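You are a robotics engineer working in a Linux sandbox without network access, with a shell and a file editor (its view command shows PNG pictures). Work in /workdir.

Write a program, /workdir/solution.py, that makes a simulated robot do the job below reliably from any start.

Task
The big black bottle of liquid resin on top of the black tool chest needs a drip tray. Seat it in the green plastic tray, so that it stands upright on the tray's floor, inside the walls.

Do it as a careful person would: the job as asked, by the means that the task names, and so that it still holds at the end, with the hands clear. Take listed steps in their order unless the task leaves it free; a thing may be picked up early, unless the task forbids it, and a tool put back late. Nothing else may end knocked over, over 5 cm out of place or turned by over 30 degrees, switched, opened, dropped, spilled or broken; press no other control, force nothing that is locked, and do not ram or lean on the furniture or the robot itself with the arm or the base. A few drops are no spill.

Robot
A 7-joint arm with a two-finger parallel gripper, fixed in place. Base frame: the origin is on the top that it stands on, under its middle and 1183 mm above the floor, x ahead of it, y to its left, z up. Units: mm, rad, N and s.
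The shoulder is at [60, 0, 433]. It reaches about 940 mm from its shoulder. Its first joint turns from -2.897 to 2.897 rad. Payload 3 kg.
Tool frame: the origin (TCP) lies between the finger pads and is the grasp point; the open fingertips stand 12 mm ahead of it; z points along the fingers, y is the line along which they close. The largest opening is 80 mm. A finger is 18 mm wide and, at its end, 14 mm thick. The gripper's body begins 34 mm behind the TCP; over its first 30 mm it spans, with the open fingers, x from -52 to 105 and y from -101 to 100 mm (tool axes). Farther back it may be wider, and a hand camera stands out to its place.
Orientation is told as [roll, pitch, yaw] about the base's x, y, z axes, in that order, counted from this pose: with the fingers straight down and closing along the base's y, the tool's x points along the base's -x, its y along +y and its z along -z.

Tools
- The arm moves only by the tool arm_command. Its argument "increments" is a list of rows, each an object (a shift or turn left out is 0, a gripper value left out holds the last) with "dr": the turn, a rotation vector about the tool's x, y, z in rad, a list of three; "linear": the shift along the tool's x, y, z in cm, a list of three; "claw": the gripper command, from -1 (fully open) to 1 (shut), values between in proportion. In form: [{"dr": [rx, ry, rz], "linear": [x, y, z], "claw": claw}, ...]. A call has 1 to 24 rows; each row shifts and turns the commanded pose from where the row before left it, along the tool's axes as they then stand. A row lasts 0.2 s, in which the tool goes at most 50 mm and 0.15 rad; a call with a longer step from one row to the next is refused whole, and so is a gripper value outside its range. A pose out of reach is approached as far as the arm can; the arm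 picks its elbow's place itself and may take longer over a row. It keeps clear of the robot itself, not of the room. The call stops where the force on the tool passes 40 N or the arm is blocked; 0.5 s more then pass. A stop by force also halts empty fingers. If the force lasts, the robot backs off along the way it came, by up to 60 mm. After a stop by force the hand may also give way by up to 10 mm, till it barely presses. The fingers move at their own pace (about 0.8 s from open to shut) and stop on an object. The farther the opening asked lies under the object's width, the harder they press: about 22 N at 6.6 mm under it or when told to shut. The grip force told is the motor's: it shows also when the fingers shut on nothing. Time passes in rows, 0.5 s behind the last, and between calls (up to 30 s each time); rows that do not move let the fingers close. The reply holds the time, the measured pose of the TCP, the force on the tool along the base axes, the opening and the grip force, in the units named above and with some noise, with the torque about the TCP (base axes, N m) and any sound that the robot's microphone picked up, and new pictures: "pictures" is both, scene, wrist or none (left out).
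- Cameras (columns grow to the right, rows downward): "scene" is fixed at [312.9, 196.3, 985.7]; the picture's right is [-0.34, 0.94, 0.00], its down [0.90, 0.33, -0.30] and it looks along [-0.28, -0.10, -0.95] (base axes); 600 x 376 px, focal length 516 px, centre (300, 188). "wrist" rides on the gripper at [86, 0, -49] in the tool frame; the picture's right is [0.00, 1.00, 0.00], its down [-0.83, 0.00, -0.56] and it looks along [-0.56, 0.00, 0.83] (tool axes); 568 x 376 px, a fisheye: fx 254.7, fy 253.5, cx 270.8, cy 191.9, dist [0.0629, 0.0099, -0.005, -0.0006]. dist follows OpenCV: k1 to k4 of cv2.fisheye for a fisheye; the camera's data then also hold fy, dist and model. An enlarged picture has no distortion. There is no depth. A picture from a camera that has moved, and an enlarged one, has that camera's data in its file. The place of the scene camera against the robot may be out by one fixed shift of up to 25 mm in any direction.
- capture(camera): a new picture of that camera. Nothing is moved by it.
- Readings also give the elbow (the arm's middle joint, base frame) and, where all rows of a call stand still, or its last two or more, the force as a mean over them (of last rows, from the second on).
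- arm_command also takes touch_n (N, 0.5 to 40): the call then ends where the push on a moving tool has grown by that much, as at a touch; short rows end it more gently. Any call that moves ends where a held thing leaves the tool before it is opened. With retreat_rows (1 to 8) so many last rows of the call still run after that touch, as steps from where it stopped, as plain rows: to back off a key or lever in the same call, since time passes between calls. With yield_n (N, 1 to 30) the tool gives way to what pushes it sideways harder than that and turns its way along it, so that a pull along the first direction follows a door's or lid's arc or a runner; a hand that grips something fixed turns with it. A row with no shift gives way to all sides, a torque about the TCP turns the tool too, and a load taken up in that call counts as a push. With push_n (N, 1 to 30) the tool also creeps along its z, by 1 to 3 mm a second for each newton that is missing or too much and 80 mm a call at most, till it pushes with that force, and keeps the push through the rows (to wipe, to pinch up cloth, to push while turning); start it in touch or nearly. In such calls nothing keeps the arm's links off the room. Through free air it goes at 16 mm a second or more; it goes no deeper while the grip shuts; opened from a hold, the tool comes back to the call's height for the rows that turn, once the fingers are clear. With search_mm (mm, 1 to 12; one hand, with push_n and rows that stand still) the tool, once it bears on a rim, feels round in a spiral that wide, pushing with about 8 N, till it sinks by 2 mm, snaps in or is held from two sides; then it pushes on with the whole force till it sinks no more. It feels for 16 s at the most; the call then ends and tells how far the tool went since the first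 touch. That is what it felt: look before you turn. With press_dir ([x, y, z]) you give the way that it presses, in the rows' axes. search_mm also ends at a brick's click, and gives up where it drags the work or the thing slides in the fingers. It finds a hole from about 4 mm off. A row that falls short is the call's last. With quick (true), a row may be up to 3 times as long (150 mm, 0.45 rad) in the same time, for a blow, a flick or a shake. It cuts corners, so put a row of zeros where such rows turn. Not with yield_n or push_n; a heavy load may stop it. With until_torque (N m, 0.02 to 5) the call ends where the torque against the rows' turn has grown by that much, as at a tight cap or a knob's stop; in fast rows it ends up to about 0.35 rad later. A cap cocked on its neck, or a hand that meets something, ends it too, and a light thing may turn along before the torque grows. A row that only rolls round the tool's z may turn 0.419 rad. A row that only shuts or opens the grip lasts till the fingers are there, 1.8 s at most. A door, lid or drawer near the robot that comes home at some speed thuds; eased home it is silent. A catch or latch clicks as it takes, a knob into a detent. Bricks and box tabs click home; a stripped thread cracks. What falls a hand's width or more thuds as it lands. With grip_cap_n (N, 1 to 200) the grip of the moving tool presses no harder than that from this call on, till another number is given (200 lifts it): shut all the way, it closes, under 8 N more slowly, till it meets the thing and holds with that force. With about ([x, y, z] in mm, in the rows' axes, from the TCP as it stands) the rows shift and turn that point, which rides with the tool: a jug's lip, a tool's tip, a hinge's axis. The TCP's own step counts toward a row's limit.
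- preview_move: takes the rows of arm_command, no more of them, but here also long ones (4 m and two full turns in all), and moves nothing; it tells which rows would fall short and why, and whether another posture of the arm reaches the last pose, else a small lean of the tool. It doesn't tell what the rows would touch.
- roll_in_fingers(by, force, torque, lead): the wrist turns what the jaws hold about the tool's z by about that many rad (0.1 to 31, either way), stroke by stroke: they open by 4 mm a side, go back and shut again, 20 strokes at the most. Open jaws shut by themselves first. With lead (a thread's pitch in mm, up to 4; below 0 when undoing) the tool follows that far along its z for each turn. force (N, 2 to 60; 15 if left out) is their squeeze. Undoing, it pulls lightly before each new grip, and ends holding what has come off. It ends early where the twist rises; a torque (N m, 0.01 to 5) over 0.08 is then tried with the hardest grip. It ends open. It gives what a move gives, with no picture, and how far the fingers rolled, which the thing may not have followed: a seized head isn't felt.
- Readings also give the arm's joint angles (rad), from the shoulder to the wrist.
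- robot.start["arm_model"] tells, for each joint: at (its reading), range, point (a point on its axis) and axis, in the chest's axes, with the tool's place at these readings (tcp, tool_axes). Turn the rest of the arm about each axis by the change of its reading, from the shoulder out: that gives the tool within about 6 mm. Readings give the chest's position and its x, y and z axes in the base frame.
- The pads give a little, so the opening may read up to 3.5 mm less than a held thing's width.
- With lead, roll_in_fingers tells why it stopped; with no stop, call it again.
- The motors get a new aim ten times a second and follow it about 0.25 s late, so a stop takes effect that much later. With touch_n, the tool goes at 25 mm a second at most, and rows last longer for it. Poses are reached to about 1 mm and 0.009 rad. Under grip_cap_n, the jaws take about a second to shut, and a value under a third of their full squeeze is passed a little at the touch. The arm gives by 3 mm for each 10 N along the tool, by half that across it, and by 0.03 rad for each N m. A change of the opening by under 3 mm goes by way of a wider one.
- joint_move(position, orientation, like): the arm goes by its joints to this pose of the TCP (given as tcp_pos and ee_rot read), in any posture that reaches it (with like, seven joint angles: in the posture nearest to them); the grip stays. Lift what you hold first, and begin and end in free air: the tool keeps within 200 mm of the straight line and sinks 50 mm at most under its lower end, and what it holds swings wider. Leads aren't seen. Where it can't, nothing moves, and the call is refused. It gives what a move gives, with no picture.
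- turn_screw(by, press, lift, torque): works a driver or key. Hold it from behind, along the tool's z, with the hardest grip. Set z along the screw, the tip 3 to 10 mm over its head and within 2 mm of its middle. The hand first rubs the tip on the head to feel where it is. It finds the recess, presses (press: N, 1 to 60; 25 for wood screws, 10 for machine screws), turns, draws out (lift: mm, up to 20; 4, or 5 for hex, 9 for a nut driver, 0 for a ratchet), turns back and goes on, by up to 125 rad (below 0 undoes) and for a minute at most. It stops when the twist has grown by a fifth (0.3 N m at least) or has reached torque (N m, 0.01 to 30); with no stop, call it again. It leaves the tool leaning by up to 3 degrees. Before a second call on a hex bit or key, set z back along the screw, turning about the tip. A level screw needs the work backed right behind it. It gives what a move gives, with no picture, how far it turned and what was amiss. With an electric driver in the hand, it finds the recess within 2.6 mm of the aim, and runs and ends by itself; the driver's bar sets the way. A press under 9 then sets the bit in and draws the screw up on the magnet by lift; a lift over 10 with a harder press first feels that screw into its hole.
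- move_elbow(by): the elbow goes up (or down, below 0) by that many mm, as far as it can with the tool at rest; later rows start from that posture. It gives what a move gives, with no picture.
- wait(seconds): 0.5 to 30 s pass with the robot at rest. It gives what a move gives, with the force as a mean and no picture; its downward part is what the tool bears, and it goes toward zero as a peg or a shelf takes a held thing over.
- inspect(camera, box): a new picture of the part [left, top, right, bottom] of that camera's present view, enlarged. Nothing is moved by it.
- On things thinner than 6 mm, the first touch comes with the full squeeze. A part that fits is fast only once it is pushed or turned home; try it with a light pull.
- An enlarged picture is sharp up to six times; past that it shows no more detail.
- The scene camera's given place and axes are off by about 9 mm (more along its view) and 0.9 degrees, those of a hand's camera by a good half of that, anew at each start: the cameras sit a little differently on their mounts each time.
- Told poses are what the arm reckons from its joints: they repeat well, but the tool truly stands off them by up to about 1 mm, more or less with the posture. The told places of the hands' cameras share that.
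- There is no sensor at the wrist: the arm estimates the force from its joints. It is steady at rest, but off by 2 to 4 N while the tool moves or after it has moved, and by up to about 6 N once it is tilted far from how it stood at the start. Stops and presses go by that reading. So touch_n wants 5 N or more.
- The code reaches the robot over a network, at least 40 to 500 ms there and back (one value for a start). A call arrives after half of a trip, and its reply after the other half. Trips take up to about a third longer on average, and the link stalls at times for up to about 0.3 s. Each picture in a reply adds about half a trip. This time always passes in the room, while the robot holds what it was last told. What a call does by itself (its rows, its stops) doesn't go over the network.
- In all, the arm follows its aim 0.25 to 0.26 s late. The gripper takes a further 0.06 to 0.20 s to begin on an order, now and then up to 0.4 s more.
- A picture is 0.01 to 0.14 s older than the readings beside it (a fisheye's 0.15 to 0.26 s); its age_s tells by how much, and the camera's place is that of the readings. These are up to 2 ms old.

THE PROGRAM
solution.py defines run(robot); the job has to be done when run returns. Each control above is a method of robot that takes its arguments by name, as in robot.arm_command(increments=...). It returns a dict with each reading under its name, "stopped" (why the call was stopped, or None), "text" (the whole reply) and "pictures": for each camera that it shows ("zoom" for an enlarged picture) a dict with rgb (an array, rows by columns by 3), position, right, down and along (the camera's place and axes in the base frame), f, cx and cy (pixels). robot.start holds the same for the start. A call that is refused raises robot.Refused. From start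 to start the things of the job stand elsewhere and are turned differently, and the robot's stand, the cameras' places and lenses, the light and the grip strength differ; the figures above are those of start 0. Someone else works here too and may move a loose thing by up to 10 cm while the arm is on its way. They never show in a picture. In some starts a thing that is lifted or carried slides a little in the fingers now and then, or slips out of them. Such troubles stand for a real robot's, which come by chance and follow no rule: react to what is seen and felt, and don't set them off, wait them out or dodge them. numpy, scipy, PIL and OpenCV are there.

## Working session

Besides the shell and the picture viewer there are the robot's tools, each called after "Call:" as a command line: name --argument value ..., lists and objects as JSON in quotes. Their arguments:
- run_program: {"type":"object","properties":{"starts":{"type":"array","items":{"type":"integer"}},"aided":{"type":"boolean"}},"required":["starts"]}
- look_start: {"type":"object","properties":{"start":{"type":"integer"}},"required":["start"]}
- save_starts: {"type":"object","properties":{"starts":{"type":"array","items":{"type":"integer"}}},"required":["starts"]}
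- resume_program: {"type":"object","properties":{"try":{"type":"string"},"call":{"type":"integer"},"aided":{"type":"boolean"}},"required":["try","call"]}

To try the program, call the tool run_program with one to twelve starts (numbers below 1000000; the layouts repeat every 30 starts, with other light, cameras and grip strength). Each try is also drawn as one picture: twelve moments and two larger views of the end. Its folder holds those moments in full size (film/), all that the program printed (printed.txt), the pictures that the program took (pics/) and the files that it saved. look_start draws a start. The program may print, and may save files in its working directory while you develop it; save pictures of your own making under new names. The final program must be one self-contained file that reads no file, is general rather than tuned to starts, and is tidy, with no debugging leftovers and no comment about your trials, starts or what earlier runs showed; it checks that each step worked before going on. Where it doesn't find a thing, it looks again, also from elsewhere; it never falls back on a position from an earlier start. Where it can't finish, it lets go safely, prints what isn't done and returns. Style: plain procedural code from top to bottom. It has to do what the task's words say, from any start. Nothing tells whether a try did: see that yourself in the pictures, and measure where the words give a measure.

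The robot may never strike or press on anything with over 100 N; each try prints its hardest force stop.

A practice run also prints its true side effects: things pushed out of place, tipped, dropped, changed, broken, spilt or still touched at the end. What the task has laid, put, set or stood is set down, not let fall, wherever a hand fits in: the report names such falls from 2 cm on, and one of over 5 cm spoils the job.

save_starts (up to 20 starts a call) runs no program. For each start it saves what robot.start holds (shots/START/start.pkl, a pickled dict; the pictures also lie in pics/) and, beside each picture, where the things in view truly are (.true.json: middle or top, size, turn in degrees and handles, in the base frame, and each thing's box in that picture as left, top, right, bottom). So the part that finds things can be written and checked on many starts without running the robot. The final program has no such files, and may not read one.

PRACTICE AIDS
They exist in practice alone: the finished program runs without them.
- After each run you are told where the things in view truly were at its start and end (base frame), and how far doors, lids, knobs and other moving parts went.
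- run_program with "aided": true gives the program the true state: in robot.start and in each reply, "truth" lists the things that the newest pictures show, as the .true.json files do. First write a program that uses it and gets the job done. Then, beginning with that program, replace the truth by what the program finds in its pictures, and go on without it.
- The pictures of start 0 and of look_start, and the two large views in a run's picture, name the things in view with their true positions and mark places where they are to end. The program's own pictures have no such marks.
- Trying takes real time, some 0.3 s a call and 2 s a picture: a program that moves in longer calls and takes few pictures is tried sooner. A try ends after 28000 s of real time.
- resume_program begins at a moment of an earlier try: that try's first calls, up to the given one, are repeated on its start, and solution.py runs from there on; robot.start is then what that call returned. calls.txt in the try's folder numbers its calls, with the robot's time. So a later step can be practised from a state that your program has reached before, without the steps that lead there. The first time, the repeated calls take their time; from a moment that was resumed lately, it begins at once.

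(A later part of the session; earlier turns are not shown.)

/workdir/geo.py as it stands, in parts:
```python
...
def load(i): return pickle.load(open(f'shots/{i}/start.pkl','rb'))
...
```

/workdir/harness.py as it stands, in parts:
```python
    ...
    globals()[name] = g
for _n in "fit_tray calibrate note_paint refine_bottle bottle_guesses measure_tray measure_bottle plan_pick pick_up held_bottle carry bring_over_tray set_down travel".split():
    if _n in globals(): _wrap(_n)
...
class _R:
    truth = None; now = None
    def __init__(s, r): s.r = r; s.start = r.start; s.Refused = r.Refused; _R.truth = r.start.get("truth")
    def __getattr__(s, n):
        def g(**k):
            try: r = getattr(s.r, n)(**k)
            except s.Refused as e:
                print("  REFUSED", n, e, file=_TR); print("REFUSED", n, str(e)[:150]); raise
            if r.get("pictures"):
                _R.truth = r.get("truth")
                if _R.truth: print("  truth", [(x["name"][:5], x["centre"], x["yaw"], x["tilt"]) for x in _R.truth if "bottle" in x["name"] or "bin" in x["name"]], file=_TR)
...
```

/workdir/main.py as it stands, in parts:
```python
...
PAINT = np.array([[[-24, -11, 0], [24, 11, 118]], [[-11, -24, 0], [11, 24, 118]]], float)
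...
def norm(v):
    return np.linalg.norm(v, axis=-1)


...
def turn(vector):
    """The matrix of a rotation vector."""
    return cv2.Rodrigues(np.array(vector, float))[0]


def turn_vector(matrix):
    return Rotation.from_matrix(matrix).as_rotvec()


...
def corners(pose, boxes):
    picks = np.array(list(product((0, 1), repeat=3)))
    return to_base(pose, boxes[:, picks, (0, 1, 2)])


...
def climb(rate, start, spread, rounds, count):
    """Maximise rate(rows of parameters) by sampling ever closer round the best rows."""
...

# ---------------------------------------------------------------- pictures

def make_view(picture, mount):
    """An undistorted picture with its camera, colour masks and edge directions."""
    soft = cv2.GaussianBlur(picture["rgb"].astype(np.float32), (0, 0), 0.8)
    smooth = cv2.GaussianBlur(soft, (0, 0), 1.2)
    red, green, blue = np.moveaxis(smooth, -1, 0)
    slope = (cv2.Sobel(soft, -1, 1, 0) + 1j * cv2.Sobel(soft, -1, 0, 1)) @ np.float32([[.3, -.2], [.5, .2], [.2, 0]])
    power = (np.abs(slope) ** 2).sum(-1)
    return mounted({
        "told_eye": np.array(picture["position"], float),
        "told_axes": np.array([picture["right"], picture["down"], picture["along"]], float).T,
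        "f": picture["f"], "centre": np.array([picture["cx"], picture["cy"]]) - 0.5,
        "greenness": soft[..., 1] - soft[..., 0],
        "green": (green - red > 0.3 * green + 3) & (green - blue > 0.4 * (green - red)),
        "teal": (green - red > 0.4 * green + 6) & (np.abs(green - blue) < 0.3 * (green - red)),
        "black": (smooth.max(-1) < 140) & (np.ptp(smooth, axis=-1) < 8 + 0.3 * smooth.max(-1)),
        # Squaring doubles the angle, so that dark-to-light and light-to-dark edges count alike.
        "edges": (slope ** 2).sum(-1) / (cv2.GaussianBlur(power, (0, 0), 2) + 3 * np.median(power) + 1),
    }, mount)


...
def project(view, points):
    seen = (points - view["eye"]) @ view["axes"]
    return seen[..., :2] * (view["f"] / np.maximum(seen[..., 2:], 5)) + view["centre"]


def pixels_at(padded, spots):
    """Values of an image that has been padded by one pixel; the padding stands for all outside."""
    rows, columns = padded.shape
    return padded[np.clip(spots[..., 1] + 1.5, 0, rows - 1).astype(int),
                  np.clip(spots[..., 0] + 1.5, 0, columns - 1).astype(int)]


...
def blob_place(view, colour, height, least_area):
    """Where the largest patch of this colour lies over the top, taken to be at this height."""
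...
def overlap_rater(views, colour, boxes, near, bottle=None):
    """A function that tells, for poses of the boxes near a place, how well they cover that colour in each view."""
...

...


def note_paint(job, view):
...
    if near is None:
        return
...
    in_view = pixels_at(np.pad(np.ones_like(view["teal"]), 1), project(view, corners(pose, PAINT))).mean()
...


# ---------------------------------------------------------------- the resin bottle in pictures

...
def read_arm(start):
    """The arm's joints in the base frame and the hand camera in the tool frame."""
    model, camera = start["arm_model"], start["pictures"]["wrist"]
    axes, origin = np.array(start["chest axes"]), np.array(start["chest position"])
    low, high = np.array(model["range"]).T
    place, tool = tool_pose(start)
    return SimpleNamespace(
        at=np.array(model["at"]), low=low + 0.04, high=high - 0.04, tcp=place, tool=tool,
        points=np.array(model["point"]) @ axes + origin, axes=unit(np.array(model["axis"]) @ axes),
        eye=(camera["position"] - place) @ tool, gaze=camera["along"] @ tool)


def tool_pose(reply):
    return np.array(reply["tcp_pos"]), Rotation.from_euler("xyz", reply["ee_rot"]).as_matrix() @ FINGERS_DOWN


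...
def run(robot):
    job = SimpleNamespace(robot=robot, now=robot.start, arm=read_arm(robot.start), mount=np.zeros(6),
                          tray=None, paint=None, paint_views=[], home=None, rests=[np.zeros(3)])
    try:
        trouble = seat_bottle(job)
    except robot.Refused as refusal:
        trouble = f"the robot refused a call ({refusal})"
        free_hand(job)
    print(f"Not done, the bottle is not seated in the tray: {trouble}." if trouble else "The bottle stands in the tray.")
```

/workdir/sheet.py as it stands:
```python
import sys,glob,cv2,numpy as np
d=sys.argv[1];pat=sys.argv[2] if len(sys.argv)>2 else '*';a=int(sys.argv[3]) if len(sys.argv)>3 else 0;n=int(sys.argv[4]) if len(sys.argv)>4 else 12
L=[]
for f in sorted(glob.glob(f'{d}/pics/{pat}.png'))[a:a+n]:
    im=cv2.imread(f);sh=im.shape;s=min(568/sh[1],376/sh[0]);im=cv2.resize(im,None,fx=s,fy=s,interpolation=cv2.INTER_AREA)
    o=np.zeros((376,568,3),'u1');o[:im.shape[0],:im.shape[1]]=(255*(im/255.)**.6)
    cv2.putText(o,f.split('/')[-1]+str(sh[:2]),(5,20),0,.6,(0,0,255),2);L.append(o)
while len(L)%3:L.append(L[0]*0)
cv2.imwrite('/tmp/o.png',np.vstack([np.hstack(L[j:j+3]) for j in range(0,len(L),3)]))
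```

View /tmp/o.png

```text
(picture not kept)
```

```bash
cd /workdir && python3 - <<'E'
s=open('main.py').read()
i=s.index('def note_paint');j=s.index('# ---------------------------------------------------------------- the resin bottle in')
s=s[:i]+'''def fit_paint(views, near):
    rate = overlap_rater(views, "teal", PAINT, near)
    return climb(lambda poses: rate(poses).mean(1), near * (1, 1, 0), (20, 20, 0), 7, 36)


def note_paint(job, view):
    """Keep track of the teal paint bottle, which has to be left standing, from the latest views that show it."""
    near = blob_place(view, "teal", 65, 400)
    if near is None:
        return
    pose, match = fit_paint([view], near)
    in_view = pixels_at(np.pad(np.ones_like(view["teal"]), 1), project(view, corners(pose, PAINT))).mean()
    if job.paint is not None and norm(pose - job.paint) < 40:
        job.paint_views = job.paint_views[-4:] + [view]
        job.paint = fit_paint(job.paint_views, job.paint)[0]
    elif job.paint is None or (match > 0.5 and in_view > 0.6):
        job.paint, job.paint_views = pose, [view]


'''+s[j:]
s=s.replace("tray=None, paint=None, home=None,","tray=None, paint=None, paint_views=[], home=None,")
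open('main.py','w').write(s)
E
python3 painttest.py 'runs/00[78]*'; sed -i 's/^PAINT = .*/PAINT = np.array([[[-22, -10, 0], [22, 10, 113]], [[-10, -22, 0], [10, 22, 113]]], float)/' main.py; echo; python3 painttest.py 'runs/00[78]*'
```

```text
007_start0 run:- t:9* t:9* t:9 b:7* b:6* pick_up:5* bring_ove:1* bring_ove:4* b:4 b:6*
007_start1 run:- t:0* t:1* t:1 b:1 b:3* pick_up:3 bring_ove:3* bring_ove:3* b:3* b:3*
007_start15 run:4* t:3* t:3* t:3 b:3 b:3 pick_up:3 bring_ove:3 bring_ove:3 bring_ove:3 b:1*
007_start22 run:12* t:12 t:8* t:8 b:6* b:3* pick_up:2* bring_ove:2* bring_ove:2 b:2 b:2
007_start4 run:- t:26* t:5* t:5 b:1* b:1* pick_up:1 t:1 t:2* t:2
007_start8 run:5* t:6* t:5* t:3* b:5* b:5* pick_up:5 t:5* t:5* t:5*
008_start12 run:33* t:30* t:3* t:3* b:1* b:1* pick_up:1* bring_ove:2* bring_ove:3* b:1* b:3*
008_start14 run:4* t:4* t:4* t:5* b:5* b:3* b:2* b:2* pick_up:1* bring_ove:1 bring_ove:1*
008_start16 run:8* t:11* t:6* t:8* b:8* b:8 pick_up:8 bring_ove:9* bring_ove:9 b:8* b:11*
008_start17 run:- t:22* t:23* t:23 b:3* b:2* pick_up:2* bring_ove:2* bring_ove:2 b:2 b:2*
008_start18 run:16* t:20* t:9* t:4* b:4 b:4 b:4 b:4 pick_up:3* b:3 b:3*
008_start2 run:13* t:35* t:16* t:14* b:13* b:9* pick_up:3* bring_ove:3 bring_ove:2* bring_ove:3* b:3*
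008_start21 run:19* t:11* t:11* t:7* b:7 b:7 b:4* b:3* pick_up:1* bring_ove:1 bring_ove:4*
008_start23 run:15* t:15* t:16* t:14* b:14 b:12* pick_up:5* b:5 b:5* t:9* t:1*
008_start3 run:- t:11* t:11* t:5* b:5* b:5 pick_up:5 b:5* b:5 t:4* t:4*
008_start5 run:22* t:3* t:5* t:5 b:4* b:4* pick_up:4 bring_ove:4 bring_ove:3* b:3 b:2*
008_start6 run:23* t:13* t:11* t:11 b:8* b:7* pick_up:7* bring_ove:7 bring_ove:4* free_hand:4* b:4*
008_start9 run:26* t:8* t:10* t:10 b:7* b:7* b:6* b:3* b:3* b:3* pick_up:3

007_start0 run:- t:6* t:6* t:6 b:7* b:5* pick_up:3* bring_ove:3* bring_ove:3* b:3 b:5*
007_start1 run:- t:4* t:2* t:2 b:2 b:4* pick_up:4 bring_ove:4* bring_ove:4* b:5* b:5*
007_start15 run:10* t:1* t:3* t:3 b:3 b:3 pick_up:3 bring_ove:3 bring_ove:3 bring_ove:3 b:1*
007_start22 run:6* t:6 t:7* t:7 b:3* b:7* pick_up:7* bring_ove:7* bring_ove:7 b:7 b:7
007_start4 run:- t:35* t:2* t:2 b:4* b:1* pick_up:1 t:1 t:3* t:3
007_start8 run:4* t:6* t:3* t:2* b:3* b:4* pick_up:4 t:3* t:3* t:3*
008_start12 run:30* t:2* t:2* t:2* b:2* b:1* pick_up:2* bring_ove:3* bring_ove:3* b:3* b:2*
008_start14 run:5* t:7* t:7* t:5* b:2* b:4* b:4* b:5* pick_up:2* bring_ove:2 bring_ove:3*
008_start16 run:7* t:3* t:4* t:8* b:6* b:6 pick_up:6 bring_ove:7* bring_ove:7 b:6* b:6*
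008_start17 run:- t:24* t:23* t:23 b:4* b:4* pick_up:4* bring_ove:4* bring_ove:4 b:4 b:3*
008_start18 run:8* t:13* t:12* t:3* b:3 b:3 b:3 b:3 pick_up:5* b:5 b:1*
008_start2 run:9* t:21* t:17* t:16* b:16* b:15* pick_up:2* bring_ove:2 bring_ove:2* bring_ove:3* b:3*
008_start21 run:18* t:10* t:6* t:6* b:6 b:6 b:6* b:3* pick_up:1* bring_ove:1 bring_ove:1*
008_start23 run:13* t:19* t:17* t:14* b:14 b:14* pick_up:5* b:5 b:3* t:3* t:3*
008_start3 run:- t:8* t:8* t:5* b:4* b:4 pick_up:4 b:6* b:6 t:4* t:3*
008_start5 run:19* t:4* t:4* t:4 b:4* b:4* pick_up:4 bring_ove:4 bring_ove:4* b:4 b:1*
008_start6 run:17* t:13* t:13* t:13 b:9* b:9* pick_up:9* bring_ove:4* bring_ove:4* free_hand:6* b:5*
008_start9 run:26* t:8* t:8* t:8 b:7* b:7* b:7* b:4* b:3* b:3* pick_up:3
```

```bash
cd /workdir && python3 - <<'E'
import pickle,numpy as np
s=open('harness.py').read()
d=pickle.load(open('shots/3/start.pkl','rb'))
base={k:d[k] for k in ('arm_model','chest axes','chest position','tcp_pos','ee_rot')}
w=d['pictures']['wrist']
s=s.replace('plan_pick pick_up','plan_pick plan_shift take_hold shift_into_open pick_up')
s=s.replace('''    def __init__(s, r): s.r = r; s.start = r.start; s.Refused = r.Refused; _R.truth = r.start.get("truth")
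''','''    def __init__(s, r):
        s.r = r; s.start = dict(r.start); s.Refused = r.Refused; _R.truth = r.start.get("truth")
        if len(s.start.get("pictures") or {}) < 2:
            s.start["pictures"] = {c: s.capture(camera=c)["pictures"][c] for c in ("scene", "wrist")}
        if "arm_model" not in s.start:
            arm = read_arm(dict(%r, pictures=dict(wrist=dict(position=np.array(%r), along=np.array(%r)))))
            globals()["read_arm"] = lambda start: arm
'''%(base,np.array(w['position']).tolist(),np.array(w['along']).tolist()))
open('harness.py','w').write(s)
E
cat main.py harness.py > solution.py; python3 -c "import ast;ast.parse(open('solution.py').read())"; sed -n 30,44p runs/008_start3/calls.txt | cut -c1-150
cat > tr.sh <<'E'
grep "arm_command\|REFUSED\|^pick_up\|^measure_\|^plan_\|^held_bottle\|^set_down\|^take_hold\|^shift\|truth" $1/trace.txt | sed -E 's/\[([-0-9.]+, ){6}[-0-9.]+\]//; s/; the commanded.*\[/ [/; s/, \(.acryl.*//' | awk '/truth/{if($0==last)next;last=$0}{print}' | cut -c1-${2:-175}
E
```

```text
30 56.1 s inspect
31 62.2 s joint_move
32 62.4 s inspect
33 66.0 s joint_move
34 68.2 s joint_move
35 68.4 s inspect
36 72.0 s arm_command
37 74.0 s arm_command
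38 76.5 s arm_command
39 76.8 s inspect
40 83.2 s arm_command
41 85.9 s arm_command
42 88.0 s arm_command
43 91.1 s joint_move
44 91.3 s inspect
```

Call:
resume_program --try "005_start8" --call 34 --aided true

```text
start 8: the program ran to its end; ended at 369 s after 128 calls; force stops 0; side effects: none; picture: runs/009_start8/film.png
truly, at the start (base frame, mm): resin bottle middle [206.0, 70.0, 88.0], turned 130.0 degrees; parts bin middle [370.0, 402.0, 38.0], turned -132.0 degrees; acrylic paint bottle middle [465.0, 137.0, 75.0], turned 64.0 degrees
truly, at the end (base frame, mm): resin bottle middle [346.0, 223.0, 36.0], turned 127.0 degrees; parts bin middle [370.0, 402.0, 38.0], turned -132.0 degrees; acrylic paint bottle middle [465.0, 137.0, 75.0], turned 64.0 degrees
truly, parts that move: tool chest sixth drawer slides from 0 (shut) to 360 (open) mm: 0 at the start, 0 to 0 on the way, 0 at the end
REFUSED joint_move it found no way there; nothing moved
REFUSED joint_move it found no way there; nothing moved
REFUSED joint_move it found no way there; nothing moved
REFUSED joint_move it found no way there; nothing moved
REFUSED joint_move it found no way there; nothing moved
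REFUSED joint_move it found no way there; nothing moved
REFUSED joint_move it found no way there; nothing moved
REFUSED joint_move it found no way there; nothing moved
REFUSED joint_move it found no way there; nothing moved
REFUSED joint_move it found no way there; nothing moved
REFUSED joint_move it found no way there; nothing moved
REFUSED joint_move it found no way there; nothing moved
REFUSED joint_move it found no way there; nothing moved
REFUSED joint_move it found no way there; nothing moved
REFUSED joint_move it found no way there; nothing moved
REFUSED joint_move it found no way there; nothing moved
REFUSED joint_move it found no way there; nothing moved
REFUSED joint_move it found no way there; nothing moved
REFUSED joint_move it found no way there; nothing moved
REFUSED joint_move it found no way there; nothing moved
REFUSED joint_move it found no way there; nothing moved
REFUSED joint_move it found no way there; nothing moved
REFUSED joint_move it found no way there; nothing moved
REFUSED joint_move it found no way there; nothing moved
REFUSED joint_move it found no way there; nothing moved
REFUSED joint_move it found no way there; nothing moved
REFUSED joint_move it found no way there; nothing moved
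REFUSED joint_move it found no way there; nothing moved
REFUSED joint_move it found no way there; nothing moved
REFUSED joint_move it found no way there; nothing moved
REFUSED joint_move it found no way there; nothing moved
REFUSED joint_move it found no way there; nothing moved
REFUSED joint_move it found no way there; nothing moved
Not done, the bottle is not seated in the tray: the green tray wasn't found again.
```

```bash
cd /workdir && grep -v "^refine\|note_paint\|  paint" runs/009_start8/trace.txt | cut -c1-260 | head -90
```

```text
  truth [('resin', [346.0, 223.0, 36.0], 127.0, 90), ('parts', [370.0, 402.0, 38.0], -132.0, 0), ('acryl', [465.0, 137.0, 75.0], 64.0, 0)]
  truth [('resin', [346.0, 223.0, 36.0], 127.0, 90), ('parts', [370.0, 402.0, 38.0], -132.0, 0), ('acryl', [465.0, 137.0, 75.0], 64.0, 0)]
  truth [('resin', [346.0, 223.0, 36.0], 127.0, 90), ('parts', [370.0, 402.0, 38.0], -132.0, 0), ('acryl', [465.0, 137.0, 75.0], 64.0, 0)]
measure_tray  [395.79 402.06  35.  ] None -> False [0.0s]
  > joint_move 0 64.3 [305.8, 310.0, 286.5] [-0.8, -0.6, 0.5] 79.7 0.0 [-0.88, -0.759, 1.693, 2.241, 0.581, 1.536, -0.534]  []
travel  [ 0.86  1.02 -0.06  1.23 -0.08  2.18 -2.34] -> True [0.0s]
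  truth [('resin', [346.0, 223.0, 36.0], 127.0, 90), ('parts', [370.0, 402.0, 38.0], -132.0, 0), ('acryl', [465.0, 137.0, 75.0], 64.0, 0)]
  > joint_move 0 68.7 [276.1, 495.2, 375.3] [0.5, -0.9, 0.2] 79.7 0.1 [-0.75, -1.288, 1.464, 1.787, 0.815, 1.733, 1.37]  []
  REFUSED joint_move it found no way there; nothing moved
travel  [ 0.9   0.17 -0.24  2.36  0.82  1.06 -1.54] -> False [0.0s]
  > joint_move 0 74.6 [439.3, 22.0, 279.8] [-2.9, -1.4, 0.5] 79.7 0.0 [-0.895, 1.424, 1.466, 1.881, -0.885, 2.503, -1.614]  []
  > joint_move 0 81.1 [433.0, 286.9, 254.0] [0.4, -2.9, -0.2] 79.7 0.1 [-1.45, -1.503, 1.693, 1.58, 0.712, 2.154, 2.056]  []
  > joint_move 0 83.7 [364.8, 461.8, 288.8] [-0.6, -0.9, 1.2] 79.7 0.1 [-1.234, -1.456, 1.545, 1.491, 1.052, 2.119, 1.484]  []
  > joint_move 0 85.5 [323.9, 509.7, 272.8] [-0.7, -0.2, 0.0] 79.7 0.0 [-0.925, -1.363, 1.574, 1.85, 1.269, 1.682, 0.969]  []
travel  [ 0.84  0.33 -0.17  2.08  0.71  1.26 -1.3 ] -> True [0.0s]
  truth [('resin', [346.0, 223.0, 36.0], 127.0, 90), ('parts', [370.0, 402.0, 38.0], -132.0, 0)]
fit_tray (view2,view3) [384.91 410.58  35.  ] None -> ([373.41 404.     4.01],0.87) [0.4s]
calibrate (view2,view3) [373.41 404.     4.01] -> ([369.89 402.27   3.98],[ 0.99 -3.68  6.94  0.   -0.   -0.  ]) [0.1s]
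measure_tray  [277.56 274.16  50.  ] None -> True [0.9s]
bottle_guesses (view0) [60.  0.  0.] 750.00 False -> ((([369.66 265.81   0.  ],[0. 0. 1.]),0.32),(([-12.8  282.57   0.  ],[0. 0. 1.]),0.25),(([-63.59 298.74   0.  ],[0. 0. 1.]),0.23)) [1.4s]
travel  [ 0.69  0.19  0.23  2.25 -0.71  1.19 -2.87] -> False [0.0s]
travel  [ 0.76  0.41  0.17  1.98 -0.65  1.37 -3.05] -> False [0.0s]
travel  [ 0.81  0.64  0.11  1.68 -0.6   1.57 -3.22] -> False [0.0s]
  REFUSED joint_move it found no way there; nothing moved
travel  [ 0.86  0.91  0.06  1.32 -0.57  1.79 -3.4 ] -> False [0.0s]
travel  [ 0.58  0.06  0.29  2.29 -0.69  1.22 -2.98] -> False [0.0s]
travel  [ 0.67  0.31  0.2   1.99 -0.66  1.42 -3.13] -> False [0.0s]
travel  [ 0.75  0.58  0.13  1.65 -0.63  1.63 -3.29] -> False [0.0s]
  REFUSED joint_move it found no way there; nothing moved
travel  [ 0.82  0.89  0.06  1.24 -0.61  1.85 -3.48] -> False [0.0s]
  REFUSED joint_move it found no way there; nothing moved
travel  [ 0.67  0.84 -0.05  1.33 -0.07  2.06 -2.33] -> False [0.0s]
  REFUSED joint_move it found no way there; nothing moved
travel  [ 0.67  0.71 -0.05  1.39 -0.08  2.13 -2.34] -> False [0.0s]
measure_bottle  [369.66 265.81   0.  ] -> None [0.2s]
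  truth [('resin', [346.0, 223.0, 36.0], 127.0, 90), ('parts', [370.0, 402.0, 38.0], -132.0, 0)]
bottle_guesses (view4) [60.  0.  0.] 750.00 False -> ((([461.23 131.81   0.  ],[0. 0. 1.]),0.37),(([294.3 298.3   0. ],[0. 0. 1.]),0.31),(([274.21 352.99   0.  ],[0. 0. 1.]),0.30)) [1.6s]
  > joint_move 0 94.8 [393.4, 515.6, 485.9] [-1.0, -0.3, -0.6] 79.7 0.0 [-1.344, -1.388, 1.295, 1.004, 0.716, 2.154, 1.862]  []
  REFUSED joint_move it found no way there; nothing moved
travel  [ 0.31  0.22  0.21  2.2  -0.71  1.2  -2.88] -> False [0.0s]
  REFUSED joint_move it found no way there; nothing moved
travel  [ 0.37  0.44  0.16  1.92 -0.65  1.39 -3.06] -> False [0.0s]
  REFUSED joint_move it found no way there; nothing moved
travel  [ 0.43  0.68  0.1   1.61 -0.6   1.59 -3.24] -> False [0.0s]
  REFUSED joint_move it found no way there; nothing moved
travel  [ 0.48  0.96  0.05  1.23 -0.57  1.82 -3.42] -> False [0.0s]
travel  [ 0.2   0.09  0.27  2.24 -0.7   1.23 -2.99] -> False [0.0s]
  REFUSED joint_move it found no way there; nothing moved
travel  [ 0.29  0.35  0.19  1.93 -0.66  1.44 -3.14] -> False [0.0s]
  REFUSED joint_move it found no way there; nothing moved
travel  [ 0.37  0.62  0.12  1.58 -0.63  1.65 -3.31] -> False [0.0s]
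  REFUSED joint_move it found no way there; nothing moved
travel  [ 0.44  0.95  0.05  1.14 -0.62  1.89 -3.52] -> False [0.0s]
  REFUSED joint_move it found no way there; nothing moved
travel  [ 0.27  0.89 -0.05  1.23 -0.07  2.11 -2.33] -> False [0.0s]
  REFUSED joint_move it found no way there; nothing moved
travel  [ 0.27  0.77 -0.05  1.29 -0.08  2.17 -2.34] -> False [0.0s]
measure_bottle  [461.23 131.81  75.  ] -> None [0.2s]
travel  [ 0.86  0.12  0.27  2.35 -0.7   1.16 -2.86] -> False [0.0s]
travel  [ 0.93  0.34  0.19  2.09 -0.64  1.34 -3.02] -> False [0.0s]
  > joint_move 0 104.6 [506.2, 25.6, 545.8] [-0.6, 0.9, 0.5] 79.7 0.1 [-1.367, 0.922, 1.944, 1.801, -0.532, 1.976, -1.18]  []
  > joint_move 0 106.7 [322.7, -229.3, 337.0] [-0.5, 0.4, -0.5] 79.7 0.1 [-1.976, 1.414, 1.717, 2.154, -0.833, 2.281, -1.265]  []
  > joint_move 0 112.4 [483.0, 51.6, 283.5] [-1.0, -2.3, 0.8] 79.7 0.0 [-1.545, -1.44, 1.761, 1.995, 0.333, 1.662, 2.009]  []
  REFUSED joint_move it found no way there; nothing moved
travel  [ 0.99  0.57  0.13  1.8  -0.6   1.53 -3.18] -> False [0.0s]
  > joint_move 0 119.3 [555.3, 179.9, 481.6] [-1.0, -1.3, 0.2] 79.7 0.1 [-0.084, 1.265, 1.665, 0.876, -1.204, 2.948, -1.981]  []
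  > joint_move 0 125.5 [485.2, 359.8, 537.4] [0.0, -0.9, 1.9] 79.7 0.0 [-1.335, -1.145, 1.599, 1.332, -0.026, 1.934, 1.854]  []
  REFUSED joint_move it found no way there; nothing moved
travel  [ 1.04  0.82  0.08  1.49 -0.57  1.73 -3.35] -> False [0.0s]
travel  [ 0.74 -0.03  0.32  2.38 -0.67  1.2  -2.98] -> False [0.0s]
travel  [ 0.85  0.24  0.22  2.09 -0.65  1.4  -3.11] -> False [0.0s]
  REFUSED joint_move it found no way there; nothing moved
travel  [ 0.93  0.5   0.15  1.78 -0.63  1.59 -3.26] -> False [0.0s]
  REFUSED joint_move it found no way there; nothing moved
travel  [ 1.    0.79  0.08  1.42 -0.61  1.8  -3.43] -> False [0.0s]
  REFUSED joint_move it found no way there; nothing moved
travel  [ 0.86  1.1  -0.06  1.01 -0.08  2.33 -2.35] -> False [0.0s]
  REFUSED joint_move it found no way there; nothing moved
travel  [ 0.86  0.74 -0.06  1.51 -0.07  1.99 -2.33] -> False [0.0s]
  REFUSED joint_move it found no way there; nothing moved
travel  [ 0.87  1.   -0.06  1.02 -0.09  2.41 -2.36] -> False [0.0s]
  REFUSED joint_move it found no way there; nothing moved
travel  [ 0.86  0.62 -0.05  1.55 -0.08  2.06 -2.33] -> False [0.0s]
measure_bottle  [294.3 298.3  75. ] -> None [0.3s]
travel  [ 0.82  0.04  0.31  2.44 -0.69  1.14 -2.85] -> False [0.0s]
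travel  [ 0.91  0.27  0.21  2.19 -0.64  1.32 -3.  ] -> False [0.0s]
  REFUSED joint_move it found no way there; nothing moved
travel  [ 0.97  0.5   0.15  1.93 -0.6   1.49 -3.15] -> False [0.0s]
  REFUSED joint_move it found no way there; nothing moved
travel  [ 1.02  0.74  0.1   1.64 -0.57  1.68 -3.31] -> False [0.0s]
```

View /workdir/runs/009_start8/film.png

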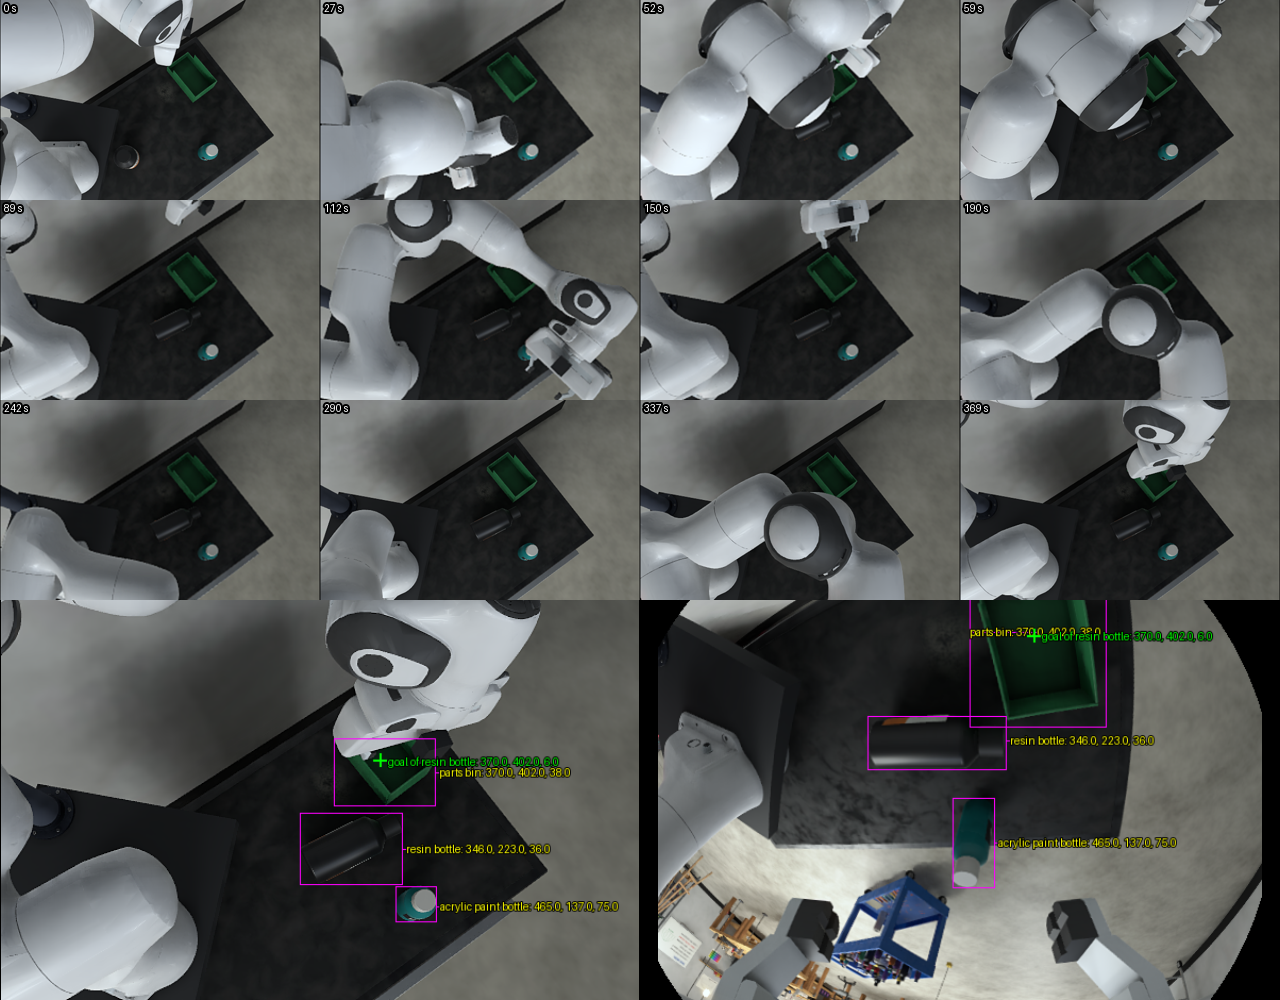

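```bash
cd /workdir && python3 - <<'E'
s=open('main.py').read()
a='''        at=np.array(model["at"]), low=low + 0.04, high=high - 0.04, tcp=place, tool=tool,
'''
assert a in s
s=s.replace(a,'''        at=np.array(model["at"]), low=low + 0.04, high=high - 0.04,
        tcp=np.array(model["tcp"]) @ axes + origin, tool=turn(turn_vector((model["tool_axes"] @ axes).T)),
''')
open('main.py','w').write(s)
from main import *
from geo import load
E=[]
for i in range(30):
    d=load(i);a=read_arm(d);p,R=tool_pose(d);E.append((norm(a.tcp-p),norm(turn_vector(a.tool.T@R))))
print(np.max(E,0),np.mean(E,0))
E
cat main.py harness.py > solution.py
```

```text
[0.59995775 0.00142127] [0.2403634  0.00082991]
```

Call:
resume_program --try "005_start8" --call 34 --aided true

```text
start 8: the program ran to its end; ended at 220 s after 60 calls; force stops 0; side effects: none; picture: runs/010_start8/film.png
truly, at the start (base frame, mm): resin bottle middle [206.0, 70.0, 88.0], turned 130.0 degrees; parts bin middle [370.0, 402.0, 38.0], turned -132.0 degrees; acrylic paint bottle middle [465.0, 137.0, 75.0], turned 64.0 degrees
truly, at the end (base frame, mm): resin bottle middle [368.0, 412.0, 90.0], turned -148.0 degrees; parts bin middle [371.0, 405.0, 38.0], turned -133.0 degrees; acrylic paint bottle middle [465.0, 137.0, 75.0], turned 64.0 degrees
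truly, parts that move: tool chest sixth drawer slides from 0 (shut) to 360 (open) mm: 0 at the start, 0 to 0 on the way, 0 at the end
Setback: the fallen bottle had to be moved into the open
The bottle stands in the tray.
```

Call:
resume_program --try "008_start3" --call 42 --aided true

```text
start 3: the program ran to its end; ended at 270 s after 71 calls; force stops 0; side effects: none; picture: runs/011_start3/film.png
truly, at the start (base frame, mm): resin bottle middle [85.0, -240.0, 88.0], turned 135.0 degrees; parts bin middle [480.0, -36.0, 38.0], turned 107.0 degrees; acrylic paint bottle middle [498.0, -232.0, 75.0], turned 19.0 degrees
truly, at the end (base frame, mm): resin bottle middle [480.0, -36.0, 90.0], turned -50.0 degrees; parts bin middle [480.0, -36.0, 38.0], turned 107.0 degrees; acrylic paint bottle middle [498.0, -232.0, 75.0], turned 19.0 degrees
truly, parts that move: tool chest sixth drawer slides from 0 (shut) to 360 (open) mm: 0 at the start, 0 to 0 on the way, 0 at the end
Setback: the fallen bottle had to be moved into the open
The bottle stands in the tray.
```

```bash
cd /workdir && sh tr.sh runs/010_start8; echo; sh tr.sh runs/011_start3; python3 sheet.py runs/010_start8 '*zoom' 6 12
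```

```text
  truth [('resin', [346.0, 223.0, 36.0], 127.0, 90), ('parts', [370.0, 402.0, 38.0], -132.0, 0)
measure_tray  [395.77 402.01  35.  ] None -> True [0.8s]
measure_bottle  [461.23 131.8    0.  ] -> ([276.2  168.98  35.42],[0.8  0.6  0.02]) [6.7s]
plan_pick  ([276.2  168.98  35.42],[0.8  0.6  0.02]) -> None [0.5s]
plan_shift  ([276.2  168.98  35.42],[0.8  0.6  0.02]) -> ([ 0.66 -0.12 -0.    2.91 -0.    0.33  0.02],(([336.03 214.    42.11],z[ 0.02  0.01 -1.  ]),([336.03 214.    46.11],z[
  > arm_command 24 101.8 [333.9, 215.5, 102.3] [-1.6, -0.7, 0.5] 79.7 0.0   []
  > arm_command 12 105.1 [334.7, 216.6, 43.6] [-0.6, -0.6, 1.2] 79.7 0.1   []
  > arm_command 3 106.8 [334.8, 216.7, 43.8] [-0.5, 0.0, -0.5] 71.1 21.5   []
take_hold  ([276.2  168.98  35.42],[0.8  0.6  0.02]) [ 0.66 -0.12 -0.    2.91 -0.    0.33  0.02] (([333.67 214.11  42.11],z[ 0.02  0.01 -1.  ]),([333.67 214.11  46.11],z[ 0.02
  > arm_command 14 110.5 [282.4, 150.4, 44.6] [-0.1, 0.8, -3.5] 71.1 20.9   []
  > arm_command 4 111.9 [282.2, 150.0, 43.0] [-3.0, -3.9, 20.9] 70.9 21.7  stopped in row 2: the force on the tool changed by as much as was asked []
  > arm_command 3 113.6 [282.1, 150.0, 43.5] [-0.3, 0.9, 0.5] 80.1 0.1   []
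shift_into_open  ([276.2  168.98  35.42],[0.8  0.6  0.02]) -> the fallen bottle had to be moved into the open [0.4s]
pick_up  ([276.2  168.98  35.42],[0.8  0.6  0.02]) -> the fallen bottle had to be moved into the open [0.9s]
  > arm_command 13 116.4 [282.8, 150.9, 152.0] [-1.2, 1.8, -0.2] 80.1 0.0   ['out of reach, approached as far as the arm can: row 9 (row 9: joint 4 at its end (1 is at the sho
  truth [('resin', [287.0, 161.0, 36.0], 156.0, 90), ('parts', [370.0, 402.0, 38.0], -132.0, 0)
measure_bottle  [282.8 150.9 152. ] -> ([252.53  80.74  38.7 ],[ 0.4   0.92 -0.01]) [9.0s]
measure_tray  [369.68 401.82   3.97] ([252.53  80.74  38.7 ],[ 0.4   0.92 -0.01]) -> True [0.9s]
plan_pick  ([252.53  80.74  38.7 ],[ 0.4   0.92 -0.01]) -> ([ 0.8   0.01 -0.02  2.66 -0.19  0.86 -0.23],(([315.79 225.51  36.62],z[-0.16 -0.36 -0.92]),([319.12 233.14  36.62],
  > arm_command 24 159.8 [314.8, 224.2, 100.4] [-1.4, -1.9, 0.3] 80.1 0.0   []
  > arm_command 13 163.3 [314.4, 224.3, 35.7] [-1.1, -0.4, 0.9] 80.1 0.0   []
  > arm_command 3 165.4 [314.6, 224.0, 35.9] [-0.3, -0.9, 0.1] 39.4 20.9   []
take_hold  ([252.53  80.74  38.7 ],[ 0.4   0.92 -0.01]) [ 0.8   0.01 -0.02  2.66 -0.19  0.86 -0.23] (([315.57 225.97  36.62],z[-0.16 -0.36 -0.92]),([318.9  233.6   36.62],z[-0
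  > arm_command 24 171.1 [270.7, 123.4, 164.1] [-2.0, -0.5, -4.9] 38.9 20.5   []
  > arm_command 10 174.0 [247.1, 71.6, 206.1] [-1.6, -1.5, -5.3] 38.9 20.5   []
pick_up  ([252.53  80.74  38.7 ],[ 0.4   0.92 -0.01]) -> None [1.5s]
  truth [('resin', [239.0, 54.0, 134.0], 169.0, 18), ('parts', [370.0, 402.0, 38.0], -132.0, 0)
held_bottle  view14 -> ([229.25  28.81  49.93],[0.12 0.27 0.96]) [0.2s]
  > arm_command 24 181.9 [322.7, 265.8, 200.4] [0.1, -0.6, -5.4] 38.9 20.2   []
  > arm_command 23 187.4 [357.9, 444.2, 255.4] [-1.0, 0.2, -5.2] 38.9 20.4   []
  truth [('resin', [363.0, 428.0, 182.0], -149.0, 16), ('parts', [370.0, 402.0, 38.0], -132.0, 0)
held_bottle  view15 -> ([370.85 404.82  98.23],[-0.08  0.25  0.96]) [0.2s]
  > arm_command 17 192.7 [357.6, 444.5, 172.5] [0.1, -1.4, -3.8] 38.9 20.2   []
  > arm_command 15 194.4 [358.0, 444.2, 170.6] [1.2, -0.3, -3.0] 38.9 20.0  stopped in row 4: the force on the tool changed by as much as was asked []
  > arm_command 3 196.3 [357.2, 443.7, 170.7] [0.4, -0.6, 0.7] 79.6 0.0   []
set_down  -> None [0.0s]
  > arm_command 4 198.0 [356.8, 444.1, 222.8] [0.2, -1.8, 0.3] 79.6 0.0   []
  truth [('resin', [368.0, 412.0, 90.0], -148.0, 0), ('parts', [371.0, 405.0, 38.0], -133.0, 0)
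measure_bottle  [356.8 444.1 222.8] -> ([367.06 411.97   0.  ],[0. 0. 1.]) [0.8s]
measure_tray  [370.95 401.54   3.96] ([367.06 411.97   0.  ],[0. 0. 1.]) -> True [0.9s]

  truth [('resin', [230.0, -157.0, 36.0], -94.0, 90), ('parts', [480.0, -36.0, 38.0], 107.0, 0)
measure_tray  [ 327.69 -225.48   50.  ] None -> True [0.9s]
measure_bottle  [ 572.64 -138.88    0.  ] -> None [9.1s]
measure_bottle  [ 338.83 -129.5    75.  ] -> ([ 317.86 -163.11   38.91],[-1.    0.07  0.  ]) [8.3s]
plan_pick  ([ 317.86 -163.11   38.91],[-1.    0.07  0.  ]) -> None [0.0s]
plan_shift  ([ 317.86 -163.11   38.91],[-1.    0.07  0.  ]) -> ([-1.17 -0.27  0.32  2.98  0.43  0.64 -1.18],(([ 242.96 -159.41   44.1 ],z[ 0.01  0.25 -0.97]),([ 242.96 -159.41
  > arm_command 24 144.6 [242.3, -175.2, 105.6] [-0.5, 0.4, -1.1] 80.0 0.0   []
  > arm_command 13 147.9 [243.4, -159.5, 44.2] [-0.3, -1.0, -0.9] 80.0 0.0   []
  > arm_command 3 149.5 [243.4, -159.5, 44.3] [1.2, -0.1, 1.6] 71.8 27.2   []
take_hold  ([ 317.86 -163.11   38.91],[-1.    0.07  0.  ]) [-1.17 -0.27  0.32  2.98  0.43  0.64 -1.18] (([ 241.28 -159.96   44.1 ],z[ 0.01  0.25 -0.97]),([ 241.28 -159.96   48
  > arm_command 24 155.1 [266.8, -136.7, 49.0] [-0.4, 0.3, -5.6] 72.2 27.4   []
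  > arm_command 16 159.0 [283.9, -119.9, 49.0] [1.2, 1.0, -5.1] 72.2 27.4   []
  > arm_command 5 160.1 [284.0, -119.8, 49.0] [1.6, -0.1, -5.0] 72.2 27.0  stopped in row 2: the force on the tool changed by as much as was asked []
  > arm_command 3 161.7 [284.0, -119.8, 48.9] [0.5, -0.2, -0.1] 80.0 0.1   []
shift_into_open  ([ 317.86 -163.11   38.91],[-1.    0.07  0.  ]) -> the fallen bottle had to be moved into the open [0.5s]
pick_up  ([ 317.86 -163.11   38.91],[-1.    0.07  0.  ]) -> the fallen bottle had to be moved into the open [0.5s]
  > arm_command 13 165.0 [282.9, -119.3, 223.3] [-0.3, -0.3, -0.6] 80.0 0.0   []
  truth [('resin', [285.0, -134.0, 36.0], 17.0, 90), ('parts', [480.0, -36.0, 38.0], 107.0, 0)
measure_bottle  [ 282.9 -119.3  223.3] -> ([259.37 -50.7   38.05],[ 0.28 -0.96 -0.  ]) [8.9s]
measure_tray  [479.22 -36.43   1.86] ([259.37 -50.7   38.05],[ 0.28 -0.96 -0.  ]) -> True [0.9s]
plan_pick  ([259.37 -50.7   38.05],[ 0.28 -0.96 -0.  ]) -> ([-0.88  0.31 -0.02  2.36  0.33  1.44  0.17],(([ 304.18 -202.21   37.3 ],z[-0.24  0.81 -0.54]),([ 308.91 -218.2    3
  > arm_command 24 210.1 [305.1, -203.8, 101.6] [-1.0, -0.4, 0.4] 80.0 0.0   []
  > arm_command 13 213.5 [305.8, -204.8, 37.3] [-1.4, -0.7, -1.1] 80.0 0.0   []
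  > arm_command 3 215.2 [305.7, -204.6, 37.0] [-0.7, -0.6, -1.0] 39.3 27.3   []
take_hold  ([259.37 -50.7   38.05],[ 0.28 -0.96 -0.  ]) [-0.88  0.31 -0.02  2.36  0.33  1.44  0.17] (([ 304.92 -202.91   37.3 ],z[-0.24  0.81 -0.54]),([ 309.64 -218.89   37.3 
  > arm_command 24 220.9 [287.2, -145.7, 156.2] [-0.4, -0.4, -5.7] 39.0 26.3   []
  > arm_command 13 224.2 [262.9, -64.1, 204.8] [-0.6, 0.3, -5.1] 38.9 25.8   []
pick_up  ([259.37 -50.7   38.05],[ 0.28 -0.96 -0.  ]) -> None [3.4s]
  truth [('resin', [254.0, -33.0, 135.0], -45.0, 26), ('parts', [480.0, -36.0, 38.0], 107.0, 0)
held_bottle  view17 -> ([241.36   3.73  58.18],[ 0.14 -0.43  0.89]) [0.2s]
  > arm_command 24 231.5 [418.0, -91.3, 246.3] [-0.7, 1.2, -8.1] 38.9 26.4   []
  > arm_command 7 233.7 [494.3, -105.4, 246.6] [-1.1, -0.8, -7.2] 38.9 26.5   []
  truth [('resin', [491.0, -86.0, 172.0], -53.0, 17), ('parts', [480.0, -36.0, 38.0], 107.0, 0)
held_bottle  view18 -> ([485.82 -61.31  88.43],[ 0.06 -0.29  0.95]) [0.2s]
  > arm_command 9 237.2 [478.5, -31.8, 264.1] [-0.3, 1.3, -6.3] 38.9 26.1   []
  truth [('resin', [479.0, -35.0, 187.0], -50.0, 1), ('parts', [480.0, -36.0, 38.0], 107.0, 0)
held_bottle  view19 -> ([477.77 -36.48 100.78],[0.01 0.01 1.  ]) [0.2s]
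  > arm_command 19 242.6 [478.9, -32.2, 173.1] [-0.2, 0.8, -5.2] 38.9 26.5   []
  > arm_command 16 244.4 [478.9, -31.6, 168.1] [0.6, 0.5, -6.0] 38.9 26.9  stopped in row 5: the force on the tool changed by as much as was asked []
  > arm_command 13 245.7 [478.0, -32.4, 168.4] [-0.1, 0.5, -4.8] 38.9 26.1  stopped in row 3: the force on the tool changed by as much as was asked []
  > arm_command 3 247.5 [478.8, -32.0, 168.2] [0.1, 1.6, 0.4] 79.8 0.1   []
set_down  -> None [0.0s]
  > arm_command 4 249.2 [478.6, -32.1, 223.0] [0.8, 1.4, -0.2] 79.8 0.0   []
  truth [('resin', [480.0, -36.0, 90.0], -50.0, 0), ('parts', [480.0, -36.0, 38.0], 107.0, 0)
measure_bottle  [478.6 -32.1 223. ] -> ([479.2  -35.21   0.  ],[0. 0. 1.]) [0.8s]
measure_tray  [479.48 -35.96   1.85] ([479.2  -35.21   0.  ],[0. 0. 1.]) -> True [0.9s]
```

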